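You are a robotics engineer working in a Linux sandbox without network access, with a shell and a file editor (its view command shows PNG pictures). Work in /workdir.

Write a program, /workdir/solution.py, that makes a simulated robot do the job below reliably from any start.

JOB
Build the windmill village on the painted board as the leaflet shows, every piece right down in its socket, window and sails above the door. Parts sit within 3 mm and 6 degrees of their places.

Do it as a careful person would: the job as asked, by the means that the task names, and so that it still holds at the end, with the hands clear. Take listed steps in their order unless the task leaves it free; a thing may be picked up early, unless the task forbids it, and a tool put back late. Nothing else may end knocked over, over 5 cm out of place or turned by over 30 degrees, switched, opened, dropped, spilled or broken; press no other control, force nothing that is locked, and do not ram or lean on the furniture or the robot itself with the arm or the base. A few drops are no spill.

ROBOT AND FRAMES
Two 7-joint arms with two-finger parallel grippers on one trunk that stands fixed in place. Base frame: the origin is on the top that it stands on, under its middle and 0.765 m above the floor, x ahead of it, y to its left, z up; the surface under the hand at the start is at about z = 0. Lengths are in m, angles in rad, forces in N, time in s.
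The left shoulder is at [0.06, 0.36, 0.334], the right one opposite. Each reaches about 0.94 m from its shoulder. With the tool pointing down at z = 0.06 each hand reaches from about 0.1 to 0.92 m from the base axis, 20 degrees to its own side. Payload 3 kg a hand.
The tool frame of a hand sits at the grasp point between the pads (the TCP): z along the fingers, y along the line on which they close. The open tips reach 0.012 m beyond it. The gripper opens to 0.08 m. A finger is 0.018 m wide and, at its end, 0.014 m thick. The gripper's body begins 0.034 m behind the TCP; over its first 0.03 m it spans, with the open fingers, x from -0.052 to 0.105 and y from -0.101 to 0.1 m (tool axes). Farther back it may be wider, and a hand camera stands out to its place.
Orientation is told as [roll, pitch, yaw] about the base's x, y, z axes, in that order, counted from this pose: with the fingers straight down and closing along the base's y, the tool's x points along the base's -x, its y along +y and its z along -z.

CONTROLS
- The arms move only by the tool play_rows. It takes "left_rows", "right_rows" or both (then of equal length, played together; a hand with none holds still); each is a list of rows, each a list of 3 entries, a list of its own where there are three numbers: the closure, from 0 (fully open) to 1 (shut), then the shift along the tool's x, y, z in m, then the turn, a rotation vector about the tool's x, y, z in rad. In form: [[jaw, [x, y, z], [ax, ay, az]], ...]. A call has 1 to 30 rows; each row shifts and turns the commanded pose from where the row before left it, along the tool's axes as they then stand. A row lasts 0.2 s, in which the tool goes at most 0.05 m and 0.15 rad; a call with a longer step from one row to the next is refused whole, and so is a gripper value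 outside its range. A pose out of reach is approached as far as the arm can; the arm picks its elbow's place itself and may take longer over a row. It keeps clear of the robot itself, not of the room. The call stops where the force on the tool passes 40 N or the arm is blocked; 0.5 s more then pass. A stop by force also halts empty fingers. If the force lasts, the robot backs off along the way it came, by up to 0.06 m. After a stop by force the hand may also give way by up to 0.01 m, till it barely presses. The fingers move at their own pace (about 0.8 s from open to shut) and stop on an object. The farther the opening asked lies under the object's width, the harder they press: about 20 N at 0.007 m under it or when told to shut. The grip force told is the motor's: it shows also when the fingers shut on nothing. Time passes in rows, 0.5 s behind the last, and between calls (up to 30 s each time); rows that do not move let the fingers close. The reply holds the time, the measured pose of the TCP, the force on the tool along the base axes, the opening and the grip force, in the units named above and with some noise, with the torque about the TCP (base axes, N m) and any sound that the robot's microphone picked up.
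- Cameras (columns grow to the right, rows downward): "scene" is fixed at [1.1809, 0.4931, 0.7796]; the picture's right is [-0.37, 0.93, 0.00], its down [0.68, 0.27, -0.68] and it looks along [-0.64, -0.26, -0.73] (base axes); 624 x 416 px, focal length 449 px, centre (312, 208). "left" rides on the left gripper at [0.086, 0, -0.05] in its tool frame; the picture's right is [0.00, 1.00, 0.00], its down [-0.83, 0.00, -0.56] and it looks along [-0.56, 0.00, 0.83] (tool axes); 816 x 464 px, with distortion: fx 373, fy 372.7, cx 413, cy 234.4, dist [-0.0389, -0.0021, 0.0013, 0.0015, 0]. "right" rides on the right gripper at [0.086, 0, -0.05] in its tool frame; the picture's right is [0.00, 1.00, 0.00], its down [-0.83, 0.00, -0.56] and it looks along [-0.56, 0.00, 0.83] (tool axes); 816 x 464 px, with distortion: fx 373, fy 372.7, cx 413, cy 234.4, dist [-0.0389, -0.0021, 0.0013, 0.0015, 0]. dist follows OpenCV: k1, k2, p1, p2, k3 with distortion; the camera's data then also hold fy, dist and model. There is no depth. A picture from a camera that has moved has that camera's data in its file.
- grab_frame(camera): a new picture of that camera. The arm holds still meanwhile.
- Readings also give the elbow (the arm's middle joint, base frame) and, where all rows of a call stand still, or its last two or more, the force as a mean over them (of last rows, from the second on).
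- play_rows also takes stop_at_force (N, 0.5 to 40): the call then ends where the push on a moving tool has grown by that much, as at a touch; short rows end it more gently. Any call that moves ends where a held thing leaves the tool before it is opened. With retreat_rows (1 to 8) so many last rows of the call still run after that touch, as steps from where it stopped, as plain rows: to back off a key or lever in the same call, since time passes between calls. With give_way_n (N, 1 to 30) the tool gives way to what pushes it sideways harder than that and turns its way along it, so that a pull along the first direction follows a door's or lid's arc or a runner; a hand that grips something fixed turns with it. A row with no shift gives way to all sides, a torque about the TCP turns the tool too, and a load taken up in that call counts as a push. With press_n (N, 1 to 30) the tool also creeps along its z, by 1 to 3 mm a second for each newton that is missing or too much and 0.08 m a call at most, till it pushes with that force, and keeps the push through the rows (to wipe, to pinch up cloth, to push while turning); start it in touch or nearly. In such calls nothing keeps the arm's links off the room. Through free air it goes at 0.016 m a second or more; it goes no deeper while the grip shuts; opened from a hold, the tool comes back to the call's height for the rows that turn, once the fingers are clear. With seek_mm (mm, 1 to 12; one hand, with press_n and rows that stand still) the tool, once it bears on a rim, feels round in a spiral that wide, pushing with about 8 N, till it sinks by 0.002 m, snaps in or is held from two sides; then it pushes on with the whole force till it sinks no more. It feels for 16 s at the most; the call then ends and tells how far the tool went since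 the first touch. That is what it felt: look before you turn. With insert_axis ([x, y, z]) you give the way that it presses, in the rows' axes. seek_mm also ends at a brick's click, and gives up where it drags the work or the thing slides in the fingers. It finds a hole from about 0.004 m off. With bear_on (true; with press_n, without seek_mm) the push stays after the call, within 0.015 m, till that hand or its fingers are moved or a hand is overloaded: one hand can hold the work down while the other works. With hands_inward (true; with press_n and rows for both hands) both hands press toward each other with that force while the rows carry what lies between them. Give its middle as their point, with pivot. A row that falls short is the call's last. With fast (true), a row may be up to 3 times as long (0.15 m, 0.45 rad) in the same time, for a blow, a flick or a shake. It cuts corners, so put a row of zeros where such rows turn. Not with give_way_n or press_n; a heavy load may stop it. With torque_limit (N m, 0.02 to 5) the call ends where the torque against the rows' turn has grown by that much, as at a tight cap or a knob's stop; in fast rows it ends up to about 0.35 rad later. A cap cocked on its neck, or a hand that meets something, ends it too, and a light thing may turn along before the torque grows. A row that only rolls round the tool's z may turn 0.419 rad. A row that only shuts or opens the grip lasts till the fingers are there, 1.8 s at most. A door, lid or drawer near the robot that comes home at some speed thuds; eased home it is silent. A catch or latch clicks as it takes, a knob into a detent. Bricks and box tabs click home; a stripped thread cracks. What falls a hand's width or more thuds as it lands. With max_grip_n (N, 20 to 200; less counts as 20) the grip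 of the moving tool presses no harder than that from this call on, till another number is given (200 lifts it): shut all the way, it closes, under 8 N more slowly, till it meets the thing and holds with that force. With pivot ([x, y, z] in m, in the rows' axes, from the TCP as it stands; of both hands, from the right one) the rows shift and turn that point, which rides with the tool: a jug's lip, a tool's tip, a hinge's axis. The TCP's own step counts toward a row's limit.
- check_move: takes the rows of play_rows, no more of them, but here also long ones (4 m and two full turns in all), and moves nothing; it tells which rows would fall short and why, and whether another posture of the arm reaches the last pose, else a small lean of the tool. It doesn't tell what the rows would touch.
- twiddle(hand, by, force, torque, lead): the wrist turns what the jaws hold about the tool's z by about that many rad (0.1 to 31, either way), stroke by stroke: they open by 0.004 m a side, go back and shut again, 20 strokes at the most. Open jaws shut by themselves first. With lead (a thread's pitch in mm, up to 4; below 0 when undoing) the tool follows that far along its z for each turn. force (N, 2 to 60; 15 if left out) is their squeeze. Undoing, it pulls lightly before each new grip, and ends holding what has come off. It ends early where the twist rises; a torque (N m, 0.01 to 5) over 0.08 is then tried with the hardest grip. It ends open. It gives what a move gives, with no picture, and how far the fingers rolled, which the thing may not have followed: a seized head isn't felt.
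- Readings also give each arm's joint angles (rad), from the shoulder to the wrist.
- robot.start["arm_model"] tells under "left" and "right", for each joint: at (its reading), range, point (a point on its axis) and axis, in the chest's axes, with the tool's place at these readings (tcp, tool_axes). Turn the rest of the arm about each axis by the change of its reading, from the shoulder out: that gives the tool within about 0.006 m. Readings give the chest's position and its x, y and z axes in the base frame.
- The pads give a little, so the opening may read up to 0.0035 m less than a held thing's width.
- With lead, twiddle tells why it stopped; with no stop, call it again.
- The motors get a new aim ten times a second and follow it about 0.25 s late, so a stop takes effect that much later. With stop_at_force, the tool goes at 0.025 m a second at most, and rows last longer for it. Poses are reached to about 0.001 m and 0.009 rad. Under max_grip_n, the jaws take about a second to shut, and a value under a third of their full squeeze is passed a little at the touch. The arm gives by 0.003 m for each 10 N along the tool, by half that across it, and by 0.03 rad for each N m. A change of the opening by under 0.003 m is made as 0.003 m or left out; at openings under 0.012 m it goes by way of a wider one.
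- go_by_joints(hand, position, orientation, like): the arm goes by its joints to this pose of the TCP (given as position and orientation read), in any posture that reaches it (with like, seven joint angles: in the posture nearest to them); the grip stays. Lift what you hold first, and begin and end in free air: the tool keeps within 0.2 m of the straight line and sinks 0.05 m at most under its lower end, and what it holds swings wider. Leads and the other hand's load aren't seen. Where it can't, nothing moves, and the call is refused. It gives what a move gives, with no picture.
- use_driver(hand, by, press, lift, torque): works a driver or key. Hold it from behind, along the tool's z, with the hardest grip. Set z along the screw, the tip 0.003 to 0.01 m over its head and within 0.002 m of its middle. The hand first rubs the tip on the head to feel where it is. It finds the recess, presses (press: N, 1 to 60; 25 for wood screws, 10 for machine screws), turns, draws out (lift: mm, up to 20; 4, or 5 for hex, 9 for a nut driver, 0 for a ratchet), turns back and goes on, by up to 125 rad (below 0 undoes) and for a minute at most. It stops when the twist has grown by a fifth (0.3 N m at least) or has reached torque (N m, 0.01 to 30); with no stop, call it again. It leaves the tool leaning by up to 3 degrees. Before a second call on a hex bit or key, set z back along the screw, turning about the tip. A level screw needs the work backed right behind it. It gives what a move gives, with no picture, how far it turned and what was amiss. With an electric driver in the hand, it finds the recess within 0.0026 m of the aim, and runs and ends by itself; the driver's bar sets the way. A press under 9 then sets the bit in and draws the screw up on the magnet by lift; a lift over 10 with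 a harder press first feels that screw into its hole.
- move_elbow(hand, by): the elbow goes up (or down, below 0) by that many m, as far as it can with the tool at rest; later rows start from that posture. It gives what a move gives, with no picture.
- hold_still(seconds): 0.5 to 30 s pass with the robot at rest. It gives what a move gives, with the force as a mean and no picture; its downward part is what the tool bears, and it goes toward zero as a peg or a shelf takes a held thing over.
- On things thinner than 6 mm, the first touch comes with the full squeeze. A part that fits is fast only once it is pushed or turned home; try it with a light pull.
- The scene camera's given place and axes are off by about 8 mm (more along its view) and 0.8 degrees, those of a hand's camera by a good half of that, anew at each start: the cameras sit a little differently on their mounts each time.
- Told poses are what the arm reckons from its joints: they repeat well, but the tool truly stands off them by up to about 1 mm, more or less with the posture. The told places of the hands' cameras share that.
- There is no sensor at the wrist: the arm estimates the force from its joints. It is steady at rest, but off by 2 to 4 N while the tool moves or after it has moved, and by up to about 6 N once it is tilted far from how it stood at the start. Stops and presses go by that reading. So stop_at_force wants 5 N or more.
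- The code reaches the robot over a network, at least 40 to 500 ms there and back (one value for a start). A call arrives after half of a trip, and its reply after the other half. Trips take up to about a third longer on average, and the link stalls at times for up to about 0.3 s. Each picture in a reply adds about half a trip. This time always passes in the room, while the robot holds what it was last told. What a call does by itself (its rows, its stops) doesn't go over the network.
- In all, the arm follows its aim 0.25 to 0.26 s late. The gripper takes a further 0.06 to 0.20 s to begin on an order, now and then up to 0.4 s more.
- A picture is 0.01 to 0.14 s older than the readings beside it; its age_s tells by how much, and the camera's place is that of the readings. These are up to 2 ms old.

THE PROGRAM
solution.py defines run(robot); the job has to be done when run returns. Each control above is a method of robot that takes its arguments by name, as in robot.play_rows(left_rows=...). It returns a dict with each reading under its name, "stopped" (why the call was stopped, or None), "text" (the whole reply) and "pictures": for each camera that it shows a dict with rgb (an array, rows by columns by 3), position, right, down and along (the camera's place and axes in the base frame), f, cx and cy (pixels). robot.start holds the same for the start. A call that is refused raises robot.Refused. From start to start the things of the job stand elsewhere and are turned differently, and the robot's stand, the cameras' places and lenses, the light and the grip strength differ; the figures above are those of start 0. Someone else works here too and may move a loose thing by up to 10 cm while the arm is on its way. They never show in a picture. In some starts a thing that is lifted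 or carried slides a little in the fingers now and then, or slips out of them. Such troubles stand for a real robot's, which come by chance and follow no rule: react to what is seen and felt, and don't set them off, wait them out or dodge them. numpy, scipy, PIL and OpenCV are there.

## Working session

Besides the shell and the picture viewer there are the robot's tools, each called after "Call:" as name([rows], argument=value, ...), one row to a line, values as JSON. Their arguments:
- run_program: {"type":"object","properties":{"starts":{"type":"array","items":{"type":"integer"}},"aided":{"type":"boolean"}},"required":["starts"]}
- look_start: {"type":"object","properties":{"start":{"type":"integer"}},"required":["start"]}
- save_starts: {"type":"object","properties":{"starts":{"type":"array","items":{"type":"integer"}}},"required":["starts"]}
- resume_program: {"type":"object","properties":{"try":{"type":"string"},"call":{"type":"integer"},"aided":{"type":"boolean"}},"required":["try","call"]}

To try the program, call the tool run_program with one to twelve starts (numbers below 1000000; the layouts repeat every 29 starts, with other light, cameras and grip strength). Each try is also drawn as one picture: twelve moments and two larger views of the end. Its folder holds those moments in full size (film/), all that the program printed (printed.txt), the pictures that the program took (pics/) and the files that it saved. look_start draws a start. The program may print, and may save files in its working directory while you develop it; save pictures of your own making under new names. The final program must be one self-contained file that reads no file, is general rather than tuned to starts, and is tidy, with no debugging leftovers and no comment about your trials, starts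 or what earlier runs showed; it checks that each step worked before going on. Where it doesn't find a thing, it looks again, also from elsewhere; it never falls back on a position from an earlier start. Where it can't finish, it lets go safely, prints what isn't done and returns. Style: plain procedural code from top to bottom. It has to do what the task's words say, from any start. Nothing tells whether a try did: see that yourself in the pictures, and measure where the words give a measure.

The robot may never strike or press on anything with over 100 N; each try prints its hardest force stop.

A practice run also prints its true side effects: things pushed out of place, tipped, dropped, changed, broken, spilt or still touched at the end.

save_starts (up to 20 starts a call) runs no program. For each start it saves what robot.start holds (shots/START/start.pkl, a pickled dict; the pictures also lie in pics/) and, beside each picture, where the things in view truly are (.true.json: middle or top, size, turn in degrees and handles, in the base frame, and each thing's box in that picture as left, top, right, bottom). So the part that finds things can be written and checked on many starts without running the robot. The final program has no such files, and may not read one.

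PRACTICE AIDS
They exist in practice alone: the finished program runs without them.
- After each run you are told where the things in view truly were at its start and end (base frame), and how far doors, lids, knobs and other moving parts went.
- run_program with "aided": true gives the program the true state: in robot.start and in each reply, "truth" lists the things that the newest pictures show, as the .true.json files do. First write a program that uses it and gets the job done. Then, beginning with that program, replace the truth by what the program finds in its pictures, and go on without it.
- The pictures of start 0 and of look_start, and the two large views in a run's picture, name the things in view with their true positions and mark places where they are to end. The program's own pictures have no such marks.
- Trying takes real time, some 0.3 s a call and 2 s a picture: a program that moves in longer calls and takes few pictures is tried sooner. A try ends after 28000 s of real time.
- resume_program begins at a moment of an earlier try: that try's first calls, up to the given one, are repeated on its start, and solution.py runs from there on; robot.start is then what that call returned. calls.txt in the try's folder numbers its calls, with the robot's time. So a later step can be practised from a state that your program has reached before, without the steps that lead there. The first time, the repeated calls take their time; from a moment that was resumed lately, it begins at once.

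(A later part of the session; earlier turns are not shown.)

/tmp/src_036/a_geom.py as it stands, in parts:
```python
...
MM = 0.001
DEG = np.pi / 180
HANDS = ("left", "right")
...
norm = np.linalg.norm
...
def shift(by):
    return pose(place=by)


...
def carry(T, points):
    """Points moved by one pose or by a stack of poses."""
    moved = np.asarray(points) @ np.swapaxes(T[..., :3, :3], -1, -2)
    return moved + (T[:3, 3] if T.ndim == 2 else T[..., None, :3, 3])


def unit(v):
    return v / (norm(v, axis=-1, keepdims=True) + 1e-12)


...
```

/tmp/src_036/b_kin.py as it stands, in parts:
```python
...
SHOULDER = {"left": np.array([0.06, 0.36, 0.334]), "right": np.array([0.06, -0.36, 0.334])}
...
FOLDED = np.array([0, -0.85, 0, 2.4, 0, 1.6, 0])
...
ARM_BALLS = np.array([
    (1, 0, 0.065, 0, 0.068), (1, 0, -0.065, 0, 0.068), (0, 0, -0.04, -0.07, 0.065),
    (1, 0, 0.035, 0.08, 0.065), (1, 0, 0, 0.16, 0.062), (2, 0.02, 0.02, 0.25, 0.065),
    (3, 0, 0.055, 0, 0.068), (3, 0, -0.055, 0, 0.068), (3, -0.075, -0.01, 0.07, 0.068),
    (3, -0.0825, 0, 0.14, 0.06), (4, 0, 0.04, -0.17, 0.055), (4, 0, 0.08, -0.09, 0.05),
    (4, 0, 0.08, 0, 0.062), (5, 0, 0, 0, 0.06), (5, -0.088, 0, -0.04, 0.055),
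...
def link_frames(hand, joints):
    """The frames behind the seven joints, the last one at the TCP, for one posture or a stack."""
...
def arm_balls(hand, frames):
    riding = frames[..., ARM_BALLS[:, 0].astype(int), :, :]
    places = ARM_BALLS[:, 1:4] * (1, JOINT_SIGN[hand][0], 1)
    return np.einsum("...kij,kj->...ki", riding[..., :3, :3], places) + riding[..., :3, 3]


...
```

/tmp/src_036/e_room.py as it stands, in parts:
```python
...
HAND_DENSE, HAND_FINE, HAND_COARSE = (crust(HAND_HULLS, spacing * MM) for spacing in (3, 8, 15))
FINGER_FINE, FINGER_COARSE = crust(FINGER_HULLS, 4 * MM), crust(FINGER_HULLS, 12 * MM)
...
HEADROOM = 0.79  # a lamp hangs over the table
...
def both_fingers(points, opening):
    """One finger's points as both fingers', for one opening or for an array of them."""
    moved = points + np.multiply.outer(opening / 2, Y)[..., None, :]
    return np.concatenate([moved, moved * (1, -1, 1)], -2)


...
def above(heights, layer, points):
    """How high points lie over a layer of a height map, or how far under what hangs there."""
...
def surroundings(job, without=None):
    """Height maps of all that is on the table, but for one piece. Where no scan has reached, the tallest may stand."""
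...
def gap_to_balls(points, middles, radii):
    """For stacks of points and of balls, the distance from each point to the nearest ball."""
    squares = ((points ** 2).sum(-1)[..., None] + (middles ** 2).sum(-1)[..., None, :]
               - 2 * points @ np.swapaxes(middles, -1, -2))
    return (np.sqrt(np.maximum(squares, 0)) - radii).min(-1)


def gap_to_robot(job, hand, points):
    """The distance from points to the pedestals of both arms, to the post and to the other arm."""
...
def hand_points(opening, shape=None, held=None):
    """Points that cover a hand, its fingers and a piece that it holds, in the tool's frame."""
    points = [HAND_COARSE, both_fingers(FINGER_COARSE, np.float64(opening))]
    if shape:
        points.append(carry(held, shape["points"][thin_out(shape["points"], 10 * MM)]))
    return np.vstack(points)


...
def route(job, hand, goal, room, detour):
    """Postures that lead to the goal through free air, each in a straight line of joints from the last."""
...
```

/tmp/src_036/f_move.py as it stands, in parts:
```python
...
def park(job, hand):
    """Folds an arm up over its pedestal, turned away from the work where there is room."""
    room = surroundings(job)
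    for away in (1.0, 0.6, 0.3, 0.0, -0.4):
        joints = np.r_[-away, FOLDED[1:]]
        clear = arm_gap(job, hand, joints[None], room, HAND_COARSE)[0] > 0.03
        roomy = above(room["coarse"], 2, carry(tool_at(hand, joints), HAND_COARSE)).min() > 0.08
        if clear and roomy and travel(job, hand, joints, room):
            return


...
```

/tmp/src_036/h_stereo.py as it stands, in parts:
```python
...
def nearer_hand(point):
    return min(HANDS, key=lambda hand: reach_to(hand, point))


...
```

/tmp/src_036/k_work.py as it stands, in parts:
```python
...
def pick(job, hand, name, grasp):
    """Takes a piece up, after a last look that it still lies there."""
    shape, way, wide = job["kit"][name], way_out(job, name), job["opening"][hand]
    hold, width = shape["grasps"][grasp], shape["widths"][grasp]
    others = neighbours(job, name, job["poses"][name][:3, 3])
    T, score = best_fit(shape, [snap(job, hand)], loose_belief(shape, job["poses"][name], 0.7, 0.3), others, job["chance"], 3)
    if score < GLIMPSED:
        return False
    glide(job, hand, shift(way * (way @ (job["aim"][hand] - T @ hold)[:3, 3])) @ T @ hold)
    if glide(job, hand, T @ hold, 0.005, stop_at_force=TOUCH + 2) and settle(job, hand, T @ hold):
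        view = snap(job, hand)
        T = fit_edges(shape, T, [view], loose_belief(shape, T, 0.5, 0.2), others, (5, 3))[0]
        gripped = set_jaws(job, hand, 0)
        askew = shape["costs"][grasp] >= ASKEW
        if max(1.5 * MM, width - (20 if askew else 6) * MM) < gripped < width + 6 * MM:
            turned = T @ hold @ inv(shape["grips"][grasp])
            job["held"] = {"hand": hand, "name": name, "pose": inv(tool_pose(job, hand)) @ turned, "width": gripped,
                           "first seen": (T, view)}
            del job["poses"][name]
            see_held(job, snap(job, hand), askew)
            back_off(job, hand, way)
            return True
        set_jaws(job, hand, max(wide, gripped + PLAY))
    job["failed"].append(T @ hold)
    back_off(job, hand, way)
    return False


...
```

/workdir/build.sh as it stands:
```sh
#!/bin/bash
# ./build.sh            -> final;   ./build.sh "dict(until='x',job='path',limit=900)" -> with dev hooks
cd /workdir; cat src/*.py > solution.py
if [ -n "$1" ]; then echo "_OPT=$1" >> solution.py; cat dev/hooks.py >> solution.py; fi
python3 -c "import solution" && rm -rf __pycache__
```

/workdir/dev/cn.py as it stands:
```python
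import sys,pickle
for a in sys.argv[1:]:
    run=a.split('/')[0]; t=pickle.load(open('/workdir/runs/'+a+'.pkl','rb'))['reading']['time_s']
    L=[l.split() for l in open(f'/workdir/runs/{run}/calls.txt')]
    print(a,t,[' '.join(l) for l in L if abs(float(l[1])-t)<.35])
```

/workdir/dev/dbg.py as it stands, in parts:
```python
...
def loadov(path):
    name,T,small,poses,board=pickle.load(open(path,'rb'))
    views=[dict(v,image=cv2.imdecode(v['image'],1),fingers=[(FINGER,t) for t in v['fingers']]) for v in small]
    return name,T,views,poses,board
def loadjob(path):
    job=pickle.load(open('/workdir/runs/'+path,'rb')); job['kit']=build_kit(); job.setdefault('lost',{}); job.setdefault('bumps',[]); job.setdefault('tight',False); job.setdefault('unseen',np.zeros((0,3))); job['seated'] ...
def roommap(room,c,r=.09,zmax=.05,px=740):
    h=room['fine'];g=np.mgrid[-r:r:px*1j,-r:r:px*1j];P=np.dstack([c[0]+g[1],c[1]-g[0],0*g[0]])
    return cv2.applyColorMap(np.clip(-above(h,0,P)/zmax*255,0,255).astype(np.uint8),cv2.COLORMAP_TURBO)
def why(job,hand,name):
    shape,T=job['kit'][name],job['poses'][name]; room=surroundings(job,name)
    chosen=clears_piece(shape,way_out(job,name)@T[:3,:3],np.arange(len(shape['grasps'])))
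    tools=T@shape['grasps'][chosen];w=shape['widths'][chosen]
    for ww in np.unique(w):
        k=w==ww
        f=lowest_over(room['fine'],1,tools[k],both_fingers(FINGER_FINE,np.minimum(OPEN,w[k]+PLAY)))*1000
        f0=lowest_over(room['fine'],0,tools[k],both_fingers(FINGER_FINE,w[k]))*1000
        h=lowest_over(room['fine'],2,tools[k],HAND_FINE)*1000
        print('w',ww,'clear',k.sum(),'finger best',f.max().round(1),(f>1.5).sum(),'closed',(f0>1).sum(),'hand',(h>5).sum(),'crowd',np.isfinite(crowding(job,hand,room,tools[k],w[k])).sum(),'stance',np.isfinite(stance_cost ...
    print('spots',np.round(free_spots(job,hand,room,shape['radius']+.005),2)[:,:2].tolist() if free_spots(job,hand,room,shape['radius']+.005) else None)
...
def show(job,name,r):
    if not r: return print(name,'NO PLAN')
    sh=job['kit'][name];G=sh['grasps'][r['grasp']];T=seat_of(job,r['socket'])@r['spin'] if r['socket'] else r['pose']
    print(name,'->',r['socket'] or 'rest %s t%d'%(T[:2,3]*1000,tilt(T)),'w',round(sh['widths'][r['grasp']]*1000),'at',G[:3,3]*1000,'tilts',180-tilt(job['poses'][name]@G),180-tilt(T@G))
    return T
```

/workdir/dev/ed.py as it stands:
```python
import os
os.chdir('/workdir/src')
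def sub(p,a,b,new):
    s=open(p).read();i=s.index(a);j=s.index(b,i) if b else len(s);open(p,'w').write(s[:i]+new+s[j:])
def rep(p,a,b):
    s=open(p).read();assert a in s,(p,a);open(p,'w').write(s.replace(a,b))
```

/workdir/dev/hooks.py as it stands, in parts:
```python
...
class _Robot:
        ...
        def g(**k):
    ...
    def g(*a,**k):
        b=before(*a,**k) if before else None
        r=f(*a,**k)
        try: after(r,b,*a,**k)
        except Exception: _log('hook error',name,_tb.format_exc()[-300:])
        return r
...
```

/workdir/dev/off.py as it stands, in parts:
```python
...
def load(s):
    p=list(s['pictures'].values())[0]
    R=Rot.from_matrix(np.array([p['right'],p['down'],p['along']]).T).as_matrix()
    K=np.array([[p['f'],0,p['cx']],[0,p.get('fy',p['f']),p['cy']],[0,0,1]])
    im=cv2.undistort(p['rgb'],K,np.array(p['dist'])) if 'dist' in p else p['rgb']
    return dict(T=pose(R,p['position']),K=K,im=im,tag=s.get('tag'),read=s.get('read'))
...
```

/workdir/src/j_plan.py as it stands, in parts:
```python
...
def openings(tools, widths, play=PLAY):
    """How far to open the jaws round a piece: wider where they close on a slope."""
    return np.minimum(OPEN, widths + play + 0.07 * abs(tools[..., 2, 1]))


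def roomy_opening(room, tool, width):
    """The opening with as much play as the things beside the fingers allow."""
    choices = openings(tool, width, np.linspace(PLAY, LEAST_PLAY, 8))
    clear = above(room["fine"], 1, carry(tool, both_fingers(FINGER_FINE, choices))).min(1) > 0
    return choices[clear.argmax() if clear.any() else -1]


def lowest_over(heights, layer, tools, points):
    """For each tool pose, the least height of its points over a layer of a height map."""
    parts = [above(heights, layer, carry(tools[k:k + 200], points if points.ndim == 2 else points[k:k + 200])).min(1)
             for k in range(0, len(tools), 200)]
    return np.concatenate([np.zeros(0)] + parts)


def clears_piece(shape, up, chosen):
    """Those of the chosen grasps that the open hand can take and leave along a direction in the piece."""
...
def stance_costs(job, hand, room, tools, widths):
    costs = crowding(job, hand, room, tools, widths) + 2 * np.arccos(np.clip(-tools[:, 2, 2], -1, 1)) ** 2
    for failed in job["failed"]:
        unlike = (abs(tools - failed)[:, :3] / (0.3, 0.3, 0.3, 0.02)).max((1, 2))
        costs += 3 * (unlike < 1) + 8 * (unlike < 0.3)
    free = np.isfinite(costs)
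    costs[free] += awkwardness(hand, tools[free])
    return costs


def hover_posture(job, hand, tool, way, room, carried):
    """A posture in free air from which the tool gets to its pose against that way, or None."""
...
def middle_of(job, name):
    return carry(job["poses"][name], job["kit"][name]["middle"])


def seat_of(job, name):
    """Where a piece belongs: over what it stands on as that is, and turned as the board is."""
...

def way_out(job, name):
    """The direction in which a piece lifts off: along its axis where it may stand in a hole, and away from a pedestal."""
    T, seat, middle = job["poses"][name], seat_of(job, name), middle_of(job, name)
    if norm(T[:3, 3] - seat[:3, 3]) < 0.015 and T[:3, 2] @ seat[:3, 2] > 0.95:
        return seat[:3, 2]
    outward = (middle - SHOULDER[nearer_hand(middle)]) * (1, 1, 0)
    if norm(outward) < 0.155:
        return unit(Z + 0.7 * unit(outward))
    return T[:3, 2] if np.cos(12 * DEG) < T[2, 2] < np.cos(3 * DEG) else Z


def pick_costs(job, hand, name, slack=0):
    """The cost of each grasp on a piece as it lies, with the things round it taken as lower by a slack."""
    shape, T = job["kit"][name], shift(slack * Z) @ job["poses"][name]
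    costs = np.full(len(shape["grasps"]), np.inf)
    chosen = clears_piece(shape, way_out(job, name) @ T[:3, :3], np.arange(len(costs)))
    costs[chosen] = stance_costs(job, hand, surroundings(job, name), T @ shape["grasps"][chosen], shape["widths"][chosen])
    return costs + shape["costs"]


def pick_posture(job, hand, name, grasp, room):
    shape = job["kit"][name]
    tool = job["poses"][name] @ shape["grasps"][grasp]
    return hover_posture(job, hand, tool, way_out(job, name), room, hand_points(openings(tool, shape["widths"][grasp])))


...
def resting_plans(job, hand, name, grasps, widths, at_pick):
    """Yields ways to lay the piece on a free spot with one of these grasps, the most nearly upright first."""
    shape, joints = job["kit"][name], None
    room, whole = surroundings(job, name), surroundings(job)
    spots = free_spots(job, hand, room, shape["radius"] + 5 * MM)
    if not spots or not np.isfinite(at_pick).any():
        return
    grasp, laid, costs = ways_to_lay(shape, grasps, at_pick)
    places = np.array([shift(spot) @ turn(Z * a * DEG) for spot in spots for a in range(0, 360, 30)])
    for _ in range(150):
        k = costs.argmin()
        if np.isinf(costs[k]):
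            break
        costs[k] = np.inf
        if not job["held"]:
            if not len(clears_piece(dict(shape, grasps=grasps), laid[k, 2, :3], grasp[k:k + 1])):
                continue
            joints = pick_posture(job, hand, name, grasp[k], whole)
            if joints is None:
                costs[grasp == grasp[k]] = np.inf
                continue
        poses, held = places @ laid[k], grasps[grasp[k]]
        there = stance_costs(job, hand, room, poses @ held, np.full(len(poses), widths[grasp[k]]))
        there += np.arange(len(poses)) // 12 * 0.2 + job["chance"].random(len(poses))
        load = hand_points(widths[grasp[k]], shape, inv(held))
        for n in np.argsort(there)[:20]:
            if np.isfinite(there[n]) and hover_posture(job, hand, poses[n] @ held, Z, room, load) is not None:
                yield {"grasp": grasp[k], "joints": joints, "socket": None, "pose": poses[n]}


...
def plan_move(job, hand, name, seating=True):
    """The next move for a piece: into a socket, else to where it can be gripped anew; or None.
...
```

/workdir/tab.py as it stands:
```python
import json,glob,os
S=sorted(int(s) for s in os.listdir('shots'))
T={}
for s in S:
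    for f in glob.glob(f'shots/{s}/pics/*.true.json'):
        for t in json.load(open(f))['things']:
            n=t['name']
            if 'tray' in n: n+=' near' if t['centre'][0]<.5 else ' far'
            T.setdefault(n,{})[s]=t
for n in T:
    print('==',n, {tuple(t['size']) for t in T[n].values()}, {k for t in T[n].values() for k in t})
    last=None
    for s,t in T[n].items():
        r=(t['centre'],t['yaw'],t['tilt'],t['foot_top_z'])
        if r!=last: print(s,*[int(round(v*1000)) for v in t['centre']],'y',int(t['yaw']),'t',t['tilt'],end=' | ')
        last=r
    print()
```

```bash
cd /workdir/dev && cat > t35.py <<'EOF'
from dbg import *
for f in ('036_start123/job753','036_start90/job381'):
  job=loadjob(f+'.pkl');room=surroundings(job)
  for hand in HANDS:
    for F in (FOLDED,np.array([0,-.7,0,2.35,0,1.5,0]),np.array([0,-.6,0,2.3,0,1.45,0])):
      for away in (1.0,.6,0):
        joints=np.r_[-away,F[1:]][None]
        frames = link_frames(hand, joints)
        balls, radii = arm_balls(hand, frames), ARM_BALLS[:, 4]
        points = carry(frames[:, 6], HAND_COARSE)
        gaps = [above(room["coarse"], k, balls[:, 4:]) - np.sqrt(np.maximum(0, radii[4:] ** 2 - aside ** 2)) for k, aside in enumerate((0, 0.015, 0.045))]
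        gaps += [gap_to_robot(job, hand, balls[:, 5:]) - radii[5:], gap_to_robot(job, hand, points),
             gap_to_balls(points, balls[:, :12], radii[:12]),
             gap_to_balls(balls[:, 11:], balls[:, :4], radii[:4]) - radii[11:],
             HEADROOM + 0.02 - balls[..., 2] - radii, HEADROOM + 0.02 - points[..., 2]]
        print(hand,away,np.array([g.min() for g in gaps])*100,above(room["coarse"], 2,points).min().round(2),frames[0,6,:3,3])
EOF
python3 t35.py
```

```text
left 1.0 [37.76 37.94 39.69  4.42 27.92 10.92 23.79  2.07 17.24] 0.52 [0.21 0.6  0.49]
left 0.6 [37.76 37.94 39.69  8.47 27.92 10.92 23.79  2.07 17.24] 0.52 [0.3  0.52 0.49]
left 0 [37.76 37.94 39.69  8.47 27.92 10.92 23.79  2.07 17.24] 0.52 [0.35 0.36 0.49]
left 1.0 [39.44 39.62 41.37  4.56 32.87 11.26 24.84  3.5  18.67] 0.51 [0.24 0.64 0.47]
left 0.6 [39.44 39.62 41.37  4.56 32.87 11.26 24.84  3.5  18.67] 0.51 [0.34 0.55 0.47]
left 0 [39.44 39.62 41.37  4.56 32.87 11.26 24.84  3.5  18.67] 0.51 [0.4  0.36 0.47]
left 1.0 [40.41 40.59 42.34  6.48 36.1  11.4  25.86  3.53 19.36] 0.5 [0.26 0.67 0.47]
left 0.6 [40.41 40.59 42.34  6.48 36.1  11.4  25.86  3.53 19.36] 0.5 [0.36 0.57 0.47]
left 0 [40.41 40.59 42.34  6.48 36.1  11.4  25.86  3.53 19.36] 0.5 [0.43 0.36 0.47]
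right 1.0 [17.36 14.98 14.21  4.42 27.92 10.92 23.79  2.07 17.24] 0.01 [ 0.21 -0.6   0.49]
right 0.6 [11.73 10.05 12.94  8.47 27.92 10.92 23.79  2.07 17.24] 0.01 [ 0.3  -0.52  0.49]
right 0 [33.77 30.36 25.12  8.47 27.92 10.92 23.79  2.07 17.24] 0.01 [ 0.35 -0.36  0.49]
right 1.0 [13.3   9.89 11.51  4.56 32.87 11.26 24.84  3.5  18.67] -0.01 [ 0.24 -0.64  0.47]
right 0.6 [ 8.38  6.05  8.94  4.56 32.87 11.26 24.84  3.5  18.67] -0.01 [ 0.34 -0.55  0.47]
right 0 [33.53 25.11 22.02  4.56 27.35 11.26 24.84  3.5  18.67] -0.01 [ 0.4  -0.36  0.47]
right 1.0 [12.09  9.19  8.56  6.48 36.1  11.4  25.86  3.53 19.36] -0.01 [ 0.26 -0.67  0.47]
right 0.6 [ 5.11  5.35  8.24  6.48 36.1  11.4  25.86  3.53 19.36] -0.01 [ 0.36 -0.57  0.47]
right 0 [35.88 18.55 20.01  6.48 26.22 11.4  25.86  3.53 19.36] -0.01 [ 0.43 -0.36  0.47]
left 1.0 [37.76 37.94 39.69  4.42 27.92 10.92 23.79  2.07 17.24] 0.47 [0.21 0.6  0.49]
left 0.6 [37.76 37.94 39.69  8.47 27.92 10.92 23.79  2.07 17.24] 0.45 [0.3  0.52 0.49]
left 0 [37.76 37.94 39.69  8.47 27.92 10.92 23.79  2.07 17.24] 0.39 [0.35 0.36 0.49]
left 1.0 [39.44 39.62 41.37  4.56 32.87 11.26 24.84  3.5  18.67] 0.5 [0.24 0.64 0.47]
left 0.6 [39.44 39.62 41.37  4.56 32.87 11.26 24.84  3.5  18.67] 0.44 [0.34 0.55 0.47]
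left 0 [39.44 39.62 41.37  4.56 31.27 11.26 24.84  3.5  18.67] 0.37 [0.4  0.36 0.47]
left 1.0 [40.41 40.59 42.34  6.48 36.1  11.4  25.86  3.53 19.36] 0.5 [0.26 0.67 0.47]
left 0.6 [40.41 40.59 42.34  6.48 36.1  11.4  25.86  3.53 19.36] 0.43 [0.36 0.57 0.47]
left 0 [40.41 40.59 42.34  6.48 31.79 11.4  25.86  3.53 19.36] 0.37 [0.43 0.36 0.47]
right 1.0 [37.76 37.94 39.69  4.42 27.92 10.92 23.79  2.07 17.24] 0.52 [ 0.21 -0.6   0.49]
right 0.6 [37.76 37.94 39.69  8.47 27.92 10.92 23.79  2.07 17.24] 0.52 [ 0.3  -0.52  0.49]
right 0 [37.76 37.94 39.69  8.47 26.25 10.92 23.79  2.07 17.24] 0.52 [ 0.35 -0.36  0.49]
right 1.0 [39.44 39.62 41.37  4.56 32.87 11.26 24.84  3.5  18.67] 0.51 [ 0.24 -0.64  0.47]
right 0.6 [39.44 39.62 41.37  4.56 32.87 11.26 24.84  3.5  18.67] 0.51 [ 0.34 -0.55  0.47]
right 0 [39.44 39.62 41.37  4.56 23.82 11.26 24.84  3.5  18.67] 0.51 [ 0.4  -0.36  0.47]
right 1.0 [40.41 40.59 42.34  6.48 36.1  11.4  25.86  3.53 19.36] 0.5 [ 0.26 -0.67  0.47]
right 0.6 [40.41 40.59 42.34  6.48 36.1  11.4  25.86  3.53 19.36] 0.5 [ 0.36 -0.57  0.47]
right 0 [40.41 40.59 42.34  6.48 22.69 11.4  25.86  3.53 19.36] 0.5 [ 0.43 -0.36  0.47]
```

```bash
cd /workdir/dev && cat > e1.py <<'EOF'
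from ed import *
rep('f_move.py','(1.0, 0.6, 0.3, 0.0, -0.4)','(1.0, 0.6, 0.3, 0.0, -0.4, -0.7, -1.0)')
rep('f_move.py','HAND_COARSE)[0] > 0.03','HAND_COARSE)[0] > 0.015')
EOF
python3 e1.py; cat > t35.py <<'EOF'
from dbg import *
import dbg
def tr(job,hand,goal,room):
    t=time.time();r=route(job,hand,goal,room,False); print('  ',hand,goal[0],r and len(r),round(time.time()-t,1)); return r is not None
dbg.travel=tr
for f in ('036_start123/job753','036_start123/noplan915','036_start123/noplan1406','036_start123/job1371','036_start123/job412','036_start90/job381','036_start90/job954'):
  job=loadjob(f+'.pkl');print(f)
  for hand in HANDS: park(job,hand)
EOF
python3 t35.py
```

```text
036_start123/job753
   left -1.0 1 0.0
   right 0.4 1 0.0
036_start123/noplan915
   left -1.0 1 0.0
   right 0.4 1 0.0
036_start123/noplan1406
   left -1.0 1 0.0
   right 0.4 1 0.0
036_start123/job1371
   left -1.0 1 0.0
   right 0.4 1 0.0
036_start123/job412
   left -1.0 1 0.0
   right 0.4 1 0.0
036_start90/job381
   left -1.0 1 0.0
   right -1.0 1 0.0
036_start90/job954
   left -1.0 1 0.0
   right -1.0 1 0.0
```

```bash
cd /workdir/dev && cat > e1.py <<'EOF'
from ed import *
rep('j_plan.py','''job["chance"].random(len(poses))
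''','''job["chance"].random(len(poses))
        there += 5 * (lowest_over(room["fine"], 1, poses, shape["hull"]) < -4 * MM)
''')
EOF
python3 e1.py; awk '{c=$2; sub(/c/,"",c); if ((c+0>=805 && c+0<=930)) print}' ../runs/036_start99/log.txt | cut -c1-200;  awk '{c=$2; sub(/c/,"",c); if ((c+0>=954 && c+0<=1000)) print}' ../runs/036_start90/log.txt | cut -c1-200; cat pics.py | head -20
```

```text
1364 c805  look l well roof True 0.82 2 mid [631.  250.9  46.8] tilt 1  err 0.5 0.3 1.2
1364 c805 == stone bridge
1375 c812  look l stone bridge True 0.78 2 mid [142.6 457.7  16.5] tilt 0  
1378 c812   plan l stone bridge w 60 at [ 0.  6. 25.] tilts 45 45
1387 c818    touch [154.  464.7  37.5]
1388 c819   PICK FAILED fit 0.82 grip None
1396 c825  look l stone bridge True 0.76 2 mid [142.4 459.2  16.5] tilt 0  
1398 c825   plan l stone bridge w 60 at [ 0.  6. 25.] tilts 45 45
1407 c831    touch [154.  466.5  37.5]
1408 c832   PICK FAILED fit 0.82 grip None
1416 c838  look l stone bridge True 0.77 2 mid [142.  460.7  16.7] tilt 0  
1419 c838   plan l stone bridge w 60 at [ 0.  6. 25.] tilts 45 45
1426 c844    touch [153.1 468.8  37.3]
1428 c845   PICK FAILED fit 0.81 grip None
1436 c851  look l stone bridge True 0.77 2 mid [141.6 462.8  16.7] tilt 0  
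1439 c851   plan l stone bridge w 60 at [ 0.  6. 25.] tilts 45 45
1447 c857    touch [152.9 470.9  38.2]
1448 c858   PICK FAILED fit 0.82 grip None
1456 c864  look l stone bridge True 0.80 2 mid [142.1 464.4  16.8] tilt 1  
1461 c864   plan l rest [580. 442.] t0 w 24 at [-19.   0.  20.] tilts 44 45
1470 c870    touch [143.9 492.2  40.6]
1472 c871   PICK FAILED fit 0.82 grip None
1481 c877  look l stone bridge True 0.79 2 mid [142.  464.6  16.9] tilt 1  
1484 c877   plan l stone bridge w 60 at [ 0.  6. 25.] tilts 45 45
1493 c883    touch [152.6 473.4  39.2]
1494 c884   PICK FAILED fit 0.82 grip None
1503 c890  look l stone bridge True 0.79 2 mid [141.4 466.4  16.8] tilt 1  
1506 c890   plan l stone bridge w 60 at [-0.   3.3 26.9] tilts 23 22
1530 c905    REFUSED go_by_joints it found no way there; nothing [-0.94, 0.42, 0.38, 2.71, 2.61, -0.5, 0.32] [-1.47, -0.46, 0.74, 2.7, 1.64, 0.58, 1.09]
1569 c919    release at 0.1 0.1 2.1 -0.2 0.7 -180.0
1582 c928  look l stone bridge True 0.74 2 mid [490.7 242.4  26.9] tilt 0  err 0.3 0.7 0.5
1582 c928 == donkey
1575 c954  look l well roof True 0.82 2 mid [631.6 231.   46. ] tilt 0  err 0.3 0.3 0.5
1575 c954 == stone bridge
1586 c962  look l stone bridge True 0.85 2 mid [212.4 362.8  24.4] tilt 2  
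1591 c962   plan l stone bridge w 60 at [-0.   2.2 27.2] tilts 16 15
1615 c980    REFUSED go_by_joints it found no way there; nothing [0.55, 0.39, -0.73, 2.72, -2.6, -0.46, -0.52] [0.99, -0.14, -0.42, 2.57, -2.52, 0.12, -0.61]
1622 c983    REFUSED go_by_joints it found no way there; nothing [0.42, 0.19, -0.61, 2.6, -1.57, -0.17, -0.9] [0.36, 0.24, -0.3, 2.56, -0.4, 0.1, -1.44]
1651 c998    release at -0.1 0.1 2.1 0.0 -0.3 -179.7
"""pics.py RUN n n n ... -> v/a.png (whole pictures, 2 per row)"""
import sys,glob,cv2,numpy as np
ims=[cv2.putText(cv2.imread(glob.glob(f'/workdir/runs/{sys.argv[1]}/pics/{int(k):03d}_*.png')[0]),k,(5,20),0,.7,(0,255,0),2) for k in sys.argv[2:]]
ims=[cv2.resize(i,(680,387),interpolation=cv2.INTER_AREA) for i in ims];ims+=[0*ims[0]]*(len(ims)%2)
cv2.imwrite('/workdir/v/a.png',np.vstack([np.hstack(ims[i:i+2]) for i in range(0,len(ims),2)]))
```

```bash
cd /workdir && python3 dev/cn.py 036_start99/job805; n=$(python3 dev/cn.py 036_start99/job805 | grep -o '[0-9]*' | tail -1); sed -n "$((n+8)),$((n+30))p" runs/036_start99/calls.txt | cut -c1-200; ls runs/036_start99/pics | awk -F_ -v n=$n '$1>=n && $1<n+40' | grep png | tr '\n' ' '; sed -n '/^def stone_bridge/,/^def /p' src/c_models.py
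```

```text
036_start99/job805 1267.5 ['815 1267.5 s hold_still']
13 26.0 s grab_frame
14 27.4 s go_by_joints
15 28.8 s hold_still
16 29.2 s grab_frame
17 30.9 s go_by_joints
18 32.2 s hold_still
19 32.6 s grab_frame
20 37.7 s go_by_joints
21 39.1 s hold_still
22 39.5 s grab_frame
23 40.9 s go_by_joints
24 42.2 s hold_still
25 42.6 s grab_frame
26 44.4 s go_by_joints
27 45.8 s hold_still
28 46.1 s grab_frame
29 48.4 s go_by_joints
30 49.8 s hold_still
31 50.1 s grab_frame
32 52.6 s go_by_joints
33 54.0 s hold_still
34 54.3 s grab_frame
35 59.4 s go_by_joints
010_left.png 013_left.png 017_left.png 020_left.png 024_left.png 028_left.png 031_left.png 035_left.png 039_left.png 042_left.png def stone_bridge():
    xs = (-30, -18, -16, -12, -6, 0, 6, 12, 16, 18, 30)
    under = {x: 9 + 11 * np.sqrt(max(0, 1 - (x / 18) ** 2)) for x in xs}
    deck = {x: 27 - 9 * (x / 30) ** 2 for x in xs}
    solids = []
    for ends in zip(xs, xs[1:]):
        pier = max(map(abs, ends)) == 30
        solids.append(solid(slab([(x, z) for x in ends for z in (0 if pier else under[x], deck[x])], (-12, 12)), "sand"))
        solids += [solid(slab([(x, deck[x] + rise) for x in ends for rise in (0, 4)], ys), "sand")
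                   for ys in ((-12, -9), (9, 12))]
    return solids


def clay_donkey():
```

```bash
cd /workdir && sed -n "822,842p" runs/036_start99/calls.txt | cut -c1-200| tr '\n' ';'; python3 - <<'EOF'
import json,glob
for f in sorted(glob.glob('/workdir/runs/036_start99/pics/*.json')):
    n=int(f.split('/')[-1].split('_')[0])
    if 850<n<930:
        p=json.load(open(f)); print(n,[round(v,2) for v in p['position']],end='; ')
EOF
```

```text
822 1279.0 s hold_still;823 1279.4 s grab_frame;824 1281.3 s check_move;825 1281.7 s check_move;826 1283.4 s play_rows;827 1286.1 s go_by_joints;828 1286.5 s check_move;829 1287.8 s hold_still;830 1288.2 s grab_frame;831 1289.5 s play_rows;832 1292.2 s play_rows;833 1294.1 s play_rows;834 1295.9 s go_by_joints;835 1297.3 s hold_still;836 1297.6 s grab_frame;837 1300.6 s go_by_joints;838 1302.0 s hold_still;839 1302.3 s grab_frame;840 1304.3 s check_move;841 1304.6 s check_move;842 1306.1 s play_rows;857 [0.63, 0.35, 0.05]; 861 [0.63, 0.35, 0.04]; 867 [0.63, 0.35, 0.04]; 872 [0.7, 0.37, 0.14]; 875 [0.53, 0.3, 0.18]; 879 [0.2, 0.49, 0.16]; 882 [0.03, 0.52, 0.17]; 889 [0.14, 0.48, 0.16]; 895 [0.19, 0.49, 0.16]; 898 [0.03, 0.52, 0.17]; 905 [0.14, 0.48, 0.16]; 912 [0.19, 0.49, 0.16]; 915 [0.03, 0.52, 0.17]; 922 [0.14, 0.48, 0.17]; 928 [0.19, 0.5, 0.16]; 
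```

```bash
cd /workdir && python3 dev/pics.py 036_start99 879 882 889 905
```

```text
(no output)
```

View /workdir/v/a.png

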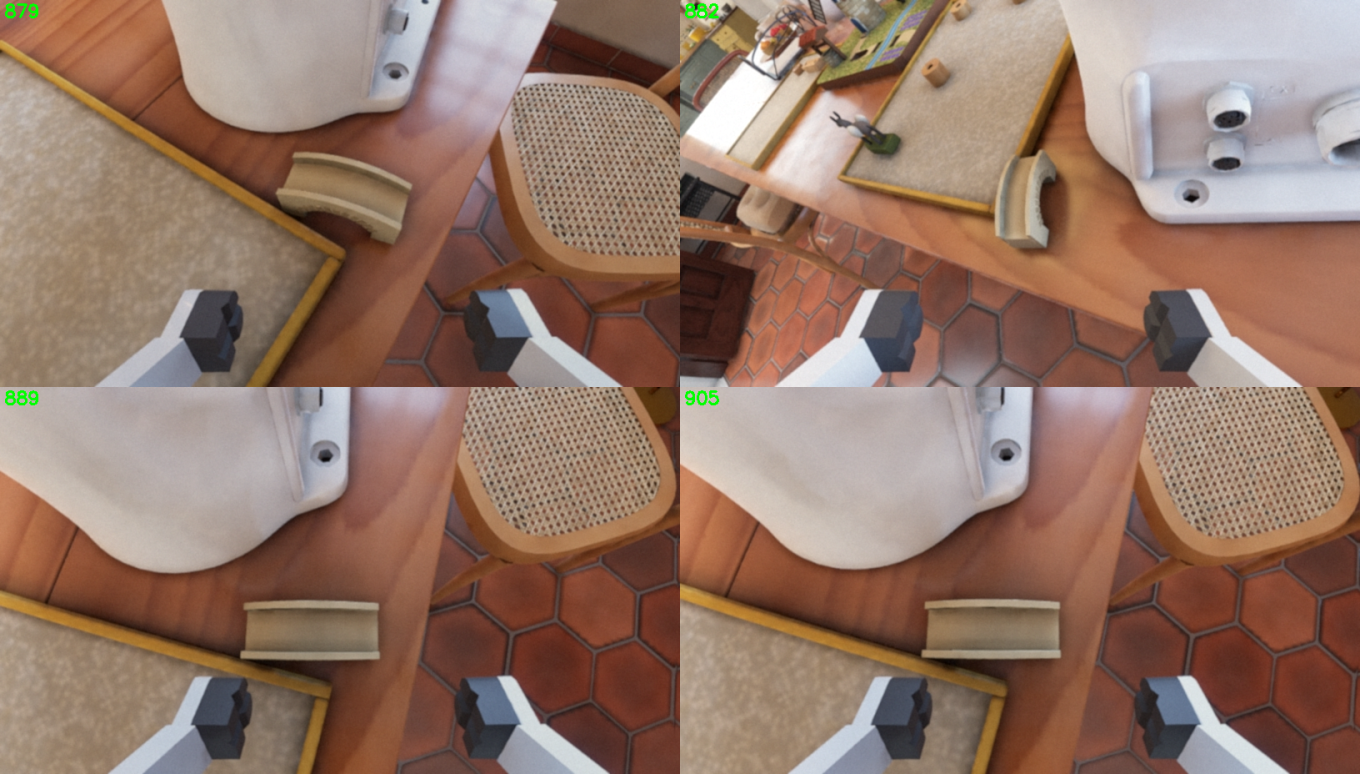

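```bash
cd /workdir && python3 - <<'EOF'
import json,glob
for f in glob.glob('/workdir/shots/12/pics/*scene.true.json'):
    for t in json.load(open(f))['things']:
        if 'tray' in t['name'] or 'bridge' in t['name']: print(t)
EOF
cd dev; cat > t36.py <<'EOF'
from dbg import *
job=loadjob('036_start99/job805.pkl');name='stone bridge';sh=job['kit'][name]
n,T,views,poses,board=loadov(glob.glob('/workdir/runs/036_start99/ov/0812_look*.pkl')[0]);job['poses'][name]=T
room=surroundings(job,name);c=middle_of(job,name);r=.07;px=600
plan=plan_move(job,'left',name);show(job,name,plan)
tool=T@sh['grasps'][plan['grasp']];way=way_out(job,name);op=roomy_opening(room,tool,.06);print(op,way,tool)
ims=[]
for rm in (room,surroundings(job)):
  im=roommap(rm,c,r,.035,px)
  for d,col in ((0,(255,255,255)),(.015,(255,0,255))):
    P=carry(shift(way*d)@tool,both_fingers(FINGER_FINE,np.float64(op)));print(P[:,2].min())
    for p in P[P[:,2]<P[:,2].min()+.008]: cv2.circle(im,(int((p[0]-c[0]+r)/2/r*px),int((c[1]+r-p[1])/2/r*px)),2,col,-1)
  ims.append(im)
cv2.imwrite('/workdir/v/a.png',np.hstack(ims))
EOF
sed -i 's/^def loadjob/def verdict_on(*a): return ""\ndef loadjob/' dbg.py; python3 t36.py
```

```text
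{'name': 'stone bridge', 'centre': [0.143, 0.457, 0.016], 'size': [0.06, 0.024, 0.031], 'yaw': 103.0, 'tilt': 0, 'foot_top_z': [0.0, 0.031], 'box': [467, 168, 487, 189]}
{'name': 'village piece tray', 'centre': [0.282, 0.319, 0.014], 'size': [0.24, 0.3, 0.028], 'yaw': 179.0, 'tilt': 0, 'foot_top_z': [0.0, 0.028], 'box': [312, 143, 472, 246]}
{'name': 'village piece tray', 'centre': [0.835, 0.319, 0.012], 'size': [0.24, 0.3, 0.024], 'yaw': 177.0, 'tilt': 0, 'foot_top_z': [0.0, 0.024], 'box': [108, 252, 312, 416]}
stone bridge -> stone bridge w 60 at [ 0.    6.01 25.01] tilts 45 45
0.06548048427887528 [0.37 0.44 0.82] [[-0.69 -0.22 -0.69  0.15]
 [-0.15  0.98 -0.16  0.46]
 [ 0.71 -0.01 -0.71  0.03]
 [ 0.    0.    0.    1.  ]]
0.01085617723354866
0.023144656041355773
0.01085617723354866
0.023144656041355773
```

View /workdir/v/a.png

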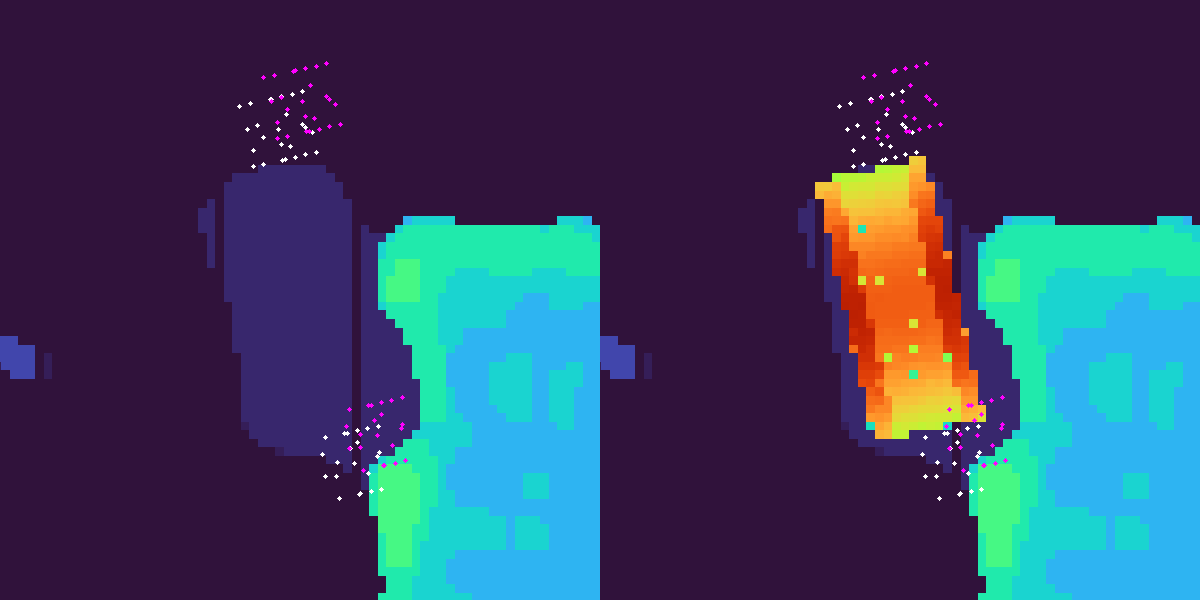

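```bash
cd /workdir/dev && cat > e1.py <<'EOF'
from ed import *
sub('j_plan.py','def way_out(','def pick_costs(','''def axis_out(job, name):
    """The direction in which a piece lifts off: along its axis where it may stand in a hole."""
    T, seat = job["poses"][name], seat_of(job, name)
    if norm(T[:3, 3] - seat[:3, 3]) < 0.015 and T[:3, 2] @ seat[:3, 2] > 0.95:
        return seat[:3, 2]
    return T[:3, 2] if np.cos(12 * DEG) < T[2, 2] < np.cos(3 * DEG) else Z


def way_out(job, name, tool):
    """The hand's way out with a piece; next to a pedestal it slants away, in the plane of the pads."""
    middle, across = middle_of(job, name), tool[:3, 1]
    outward = (middle - SHOULDER[nearer_hand(middle)]) * (1, 1, 0)
    if norm(outward) > 0.155:
        return axis_out(job, name)
    return unit(Z + 0.7 * (outward - across * (across @ outward)) / norm(outward))


''')
rep('j_plan.py','clears_piece(shape, way_out(job, name) @','clears_piece(shape, axis_out(job, name) @')
rep('j_plan.py','''    return hover_posture(job, hand, tool, way_out(job, name), room, hand_points(openings(tool, shape["widths"][grasp])))''','''    open_hand = hand_points(openings(tool, shape["widths"][grasp]))
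    return hover_posture(job, hand, tool, way_out(job, name, tool), room, open_hand)''')
rep('k_work.py','''    shape, way, wide = job["kit"][name], way_out(job, name), job["opening"][hand]
    hold, width = shape["grasps"][grasp], shape["widths"][grasp]
''','''    shape, wide = job["kit"][name], job["opening"][hand]
    hold, width = shape["grasps"][grasp], shape["widths"][grasp]
    way = way_out(job, name, job["poses"][name] @ hold)
''')
rep('j_plan.py','''        costs += 3 * (unlike < 1) + 8 * (unlike < 0.3)
''','''        costs += 3 * (unlike < 1) + 8 * (unlike < 0.3)
    costs[costs > (np.inf if job["tight"] else 20)] = np.inf
''')
EOF
python3 e1.py; grep -n "way_out" ../src/*.py *.py | cut -c1-140; sed -i 's/way_out(job,name)@/axis_out(job,name)@/' dbg.py; sed -i 's/way=way_out(job,name)/way=way_out(job,name,tool)/' t36.py; python3 t36.py | head -3; cd ..; python3 tab.py | grep -A1 -E "bridge|donkey" | cut -c1-1100
```

```text
../src/j_plan.py:122:def way_out(job, name, tool):
../src/j_plan.py:144:    return hover_posture(job, hand, tool, way_out(job, name, tool), room, open_hand)
../src/k_work.py:207:    way = way_out(job, name, job["poses"][name] @ hold)
dbg.py:53:    chosen=clears_piece(shape,way_out(job,name)@T[:3,:3],np.arange(len(shape['grasps'])))
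e1.py:2:sub('j_plan.py','def way_out(','def pick_costs(','''def axis_out(job, name):
e1.py:10:def way_out(job, name, tool):
e1.py:20:rep('j_plan.py','clears_piece(shape, way_out(job, name) @','clears_piece(shape, axis_out(job, name) @')
e1.py:21:rep('j_plan.py','''    return hover_posture(job, hand, tool, way_out(job, name), room, hand_points(openings(tool, shape["widths"][g
e1.py:22:    return hover_posture(job, hand, tool, way_out(job, name, tool), room, open_hand)''')
e1.py:23:rep('k_work.py','''    shape, way, wide = job["kit"][name], way_out(job, name), job["opening"][hand]
e1.py:27:    way = way_out(job, name, job["poses"][name] @ hold)
t10.py:6:ch=clears_piece(sh,way_out(job,name)@T[:3,:3],np.arange(len(sh['grasps'])));tools=T@sh['grasps'][ch];w=sh['widths'][ch]
t11.py:9:    pc=pick_costs(job,hand,name,slack);print(f,np.isfinite(pc).sum(),np.sort(pc)[:8]);room=surroundings(job);way=way_out(job,name)
t36.py:6:tool=T@sh['grasps'][plan['grasp']];way=way_out(job,name);op=roomy_opening(room,tool,.06);print(op,way,tool)
stone bridge -> stone bridge w 60 at [ 0.    6.01 25.01] tilts 45 45
0.06548048427887528 [0.47 0.11 0.87] [[-0.69 -0.22 -0.69  0.15]
 [-0.15  0.98 -0.16  0.46]
== stone bridge {(0.06, 0.024, 0.031)} {'yaw', 'size', 'foot_top_z', 'tilt', 'box', 'centre', 'name'}
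0 205 470 20 y 46 t 10 | 1 244 473 20 y -125 t 10 | 2 214 424 24 y -90 t 0 | 3 213 363 24 y 101 t 0 | 4 191 308 24 y 55 t 0 | 5 154 431 20 y 172 t 10 | 6 181 392 24 y 79 t 0 | 7 866 166 20 y 151 t 10 | 8 194 268 24 y -97 t 0 | 9 239 430 24 y -166 t 0 | 11 246 463 20 y -121 t 10 | 12 143 457 16 y 103 t 0 | 13 239 430 24 y -166 t 0 | 15 187 431 24 y 83 t 0 | 16 199 375 24 y -51 t 0 | 17 219 346 23 y -164 t 90 | 18 163 290 20 y -164 t 10 | 19 174 409 20 y 18 t 10 | 20 830 161 24 y 104 t 0 | 21 203 399 24 y -1 t 0 | 22 177 300 20 y -180 t 10 | 23 218 458 20 y 91 t 10 | 24 196 382 24 y -83 t 0 | 25 193 297 24 y -116 t 0 | 26 211 433 24 y 99 t 0 | 27 199 417 24 y -65 t 0 | 28 204 281 24 y 25 t 0 | 29 205 470 20 y 47 t 10 | 30 244 473 20 y -125 t 10 | 31 214 424 24 y -90 t 0 | 39 191 410 24 y -75 t 0 | 
--
== clay donkey {(0.052, 0.023, 0.058)} {'yaw', 'size', 'foot_top_z', 'tilt', 'box', 'centre', 'name'}
0 340 437 37 y 164 t 0 | 1 186 365 37 y -92 t 0 | 2 332 445 37 y 162 t 0 | 3 340 437 37 y 164 t 0 | 4 327 441 37 y 162 t 0 | 5 214 311 37 y -80 t 0 | 6 361 441 37 y 123 t 0 | 7 657 143 37 y 140 t 0 | 8 183 341 37 y -69 t 0 | 9 340 437 37 y 164 t 0 | 12 353 419 37 y 1 t 0 | 13 340 437 37 y 164 t 0 | 14 371 306 37 y -111 t 0 | 15 198 296 37 y 1 t 0 | 16 338 443 37 y 165 t 0 | 17 418 403 19 y 46 t 88 | 18 205 432 37 y -90 t 0 | 19 209 326 37 y 83 t 0 | 20 796 53 37 y 173 t 0 | 21 289 439 37 y -3 t 0 | 22 168 415 21 y -85 t 67 | 23 190 318 37 y -28 t 0 | 24 335 446 37 y 160 t 0 | 25 331 439 37 y -20 t 0 | 26 340 437 37 y 164 t 0 | 30 186 365 37 y -92 t 0 | 31 332 445 37 y 162 t 0 | 39 204 292 37 y -159 t 0 | 
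```

```bash
cd /workdir; rm -rf runs/036*/pics; ./build.sh "dict(limit=700,quiet=2,total=3300,hard=2)" && python3 -c "import ast;ast.parse(open('solution.py').read())"
```

```text
(no output)
```

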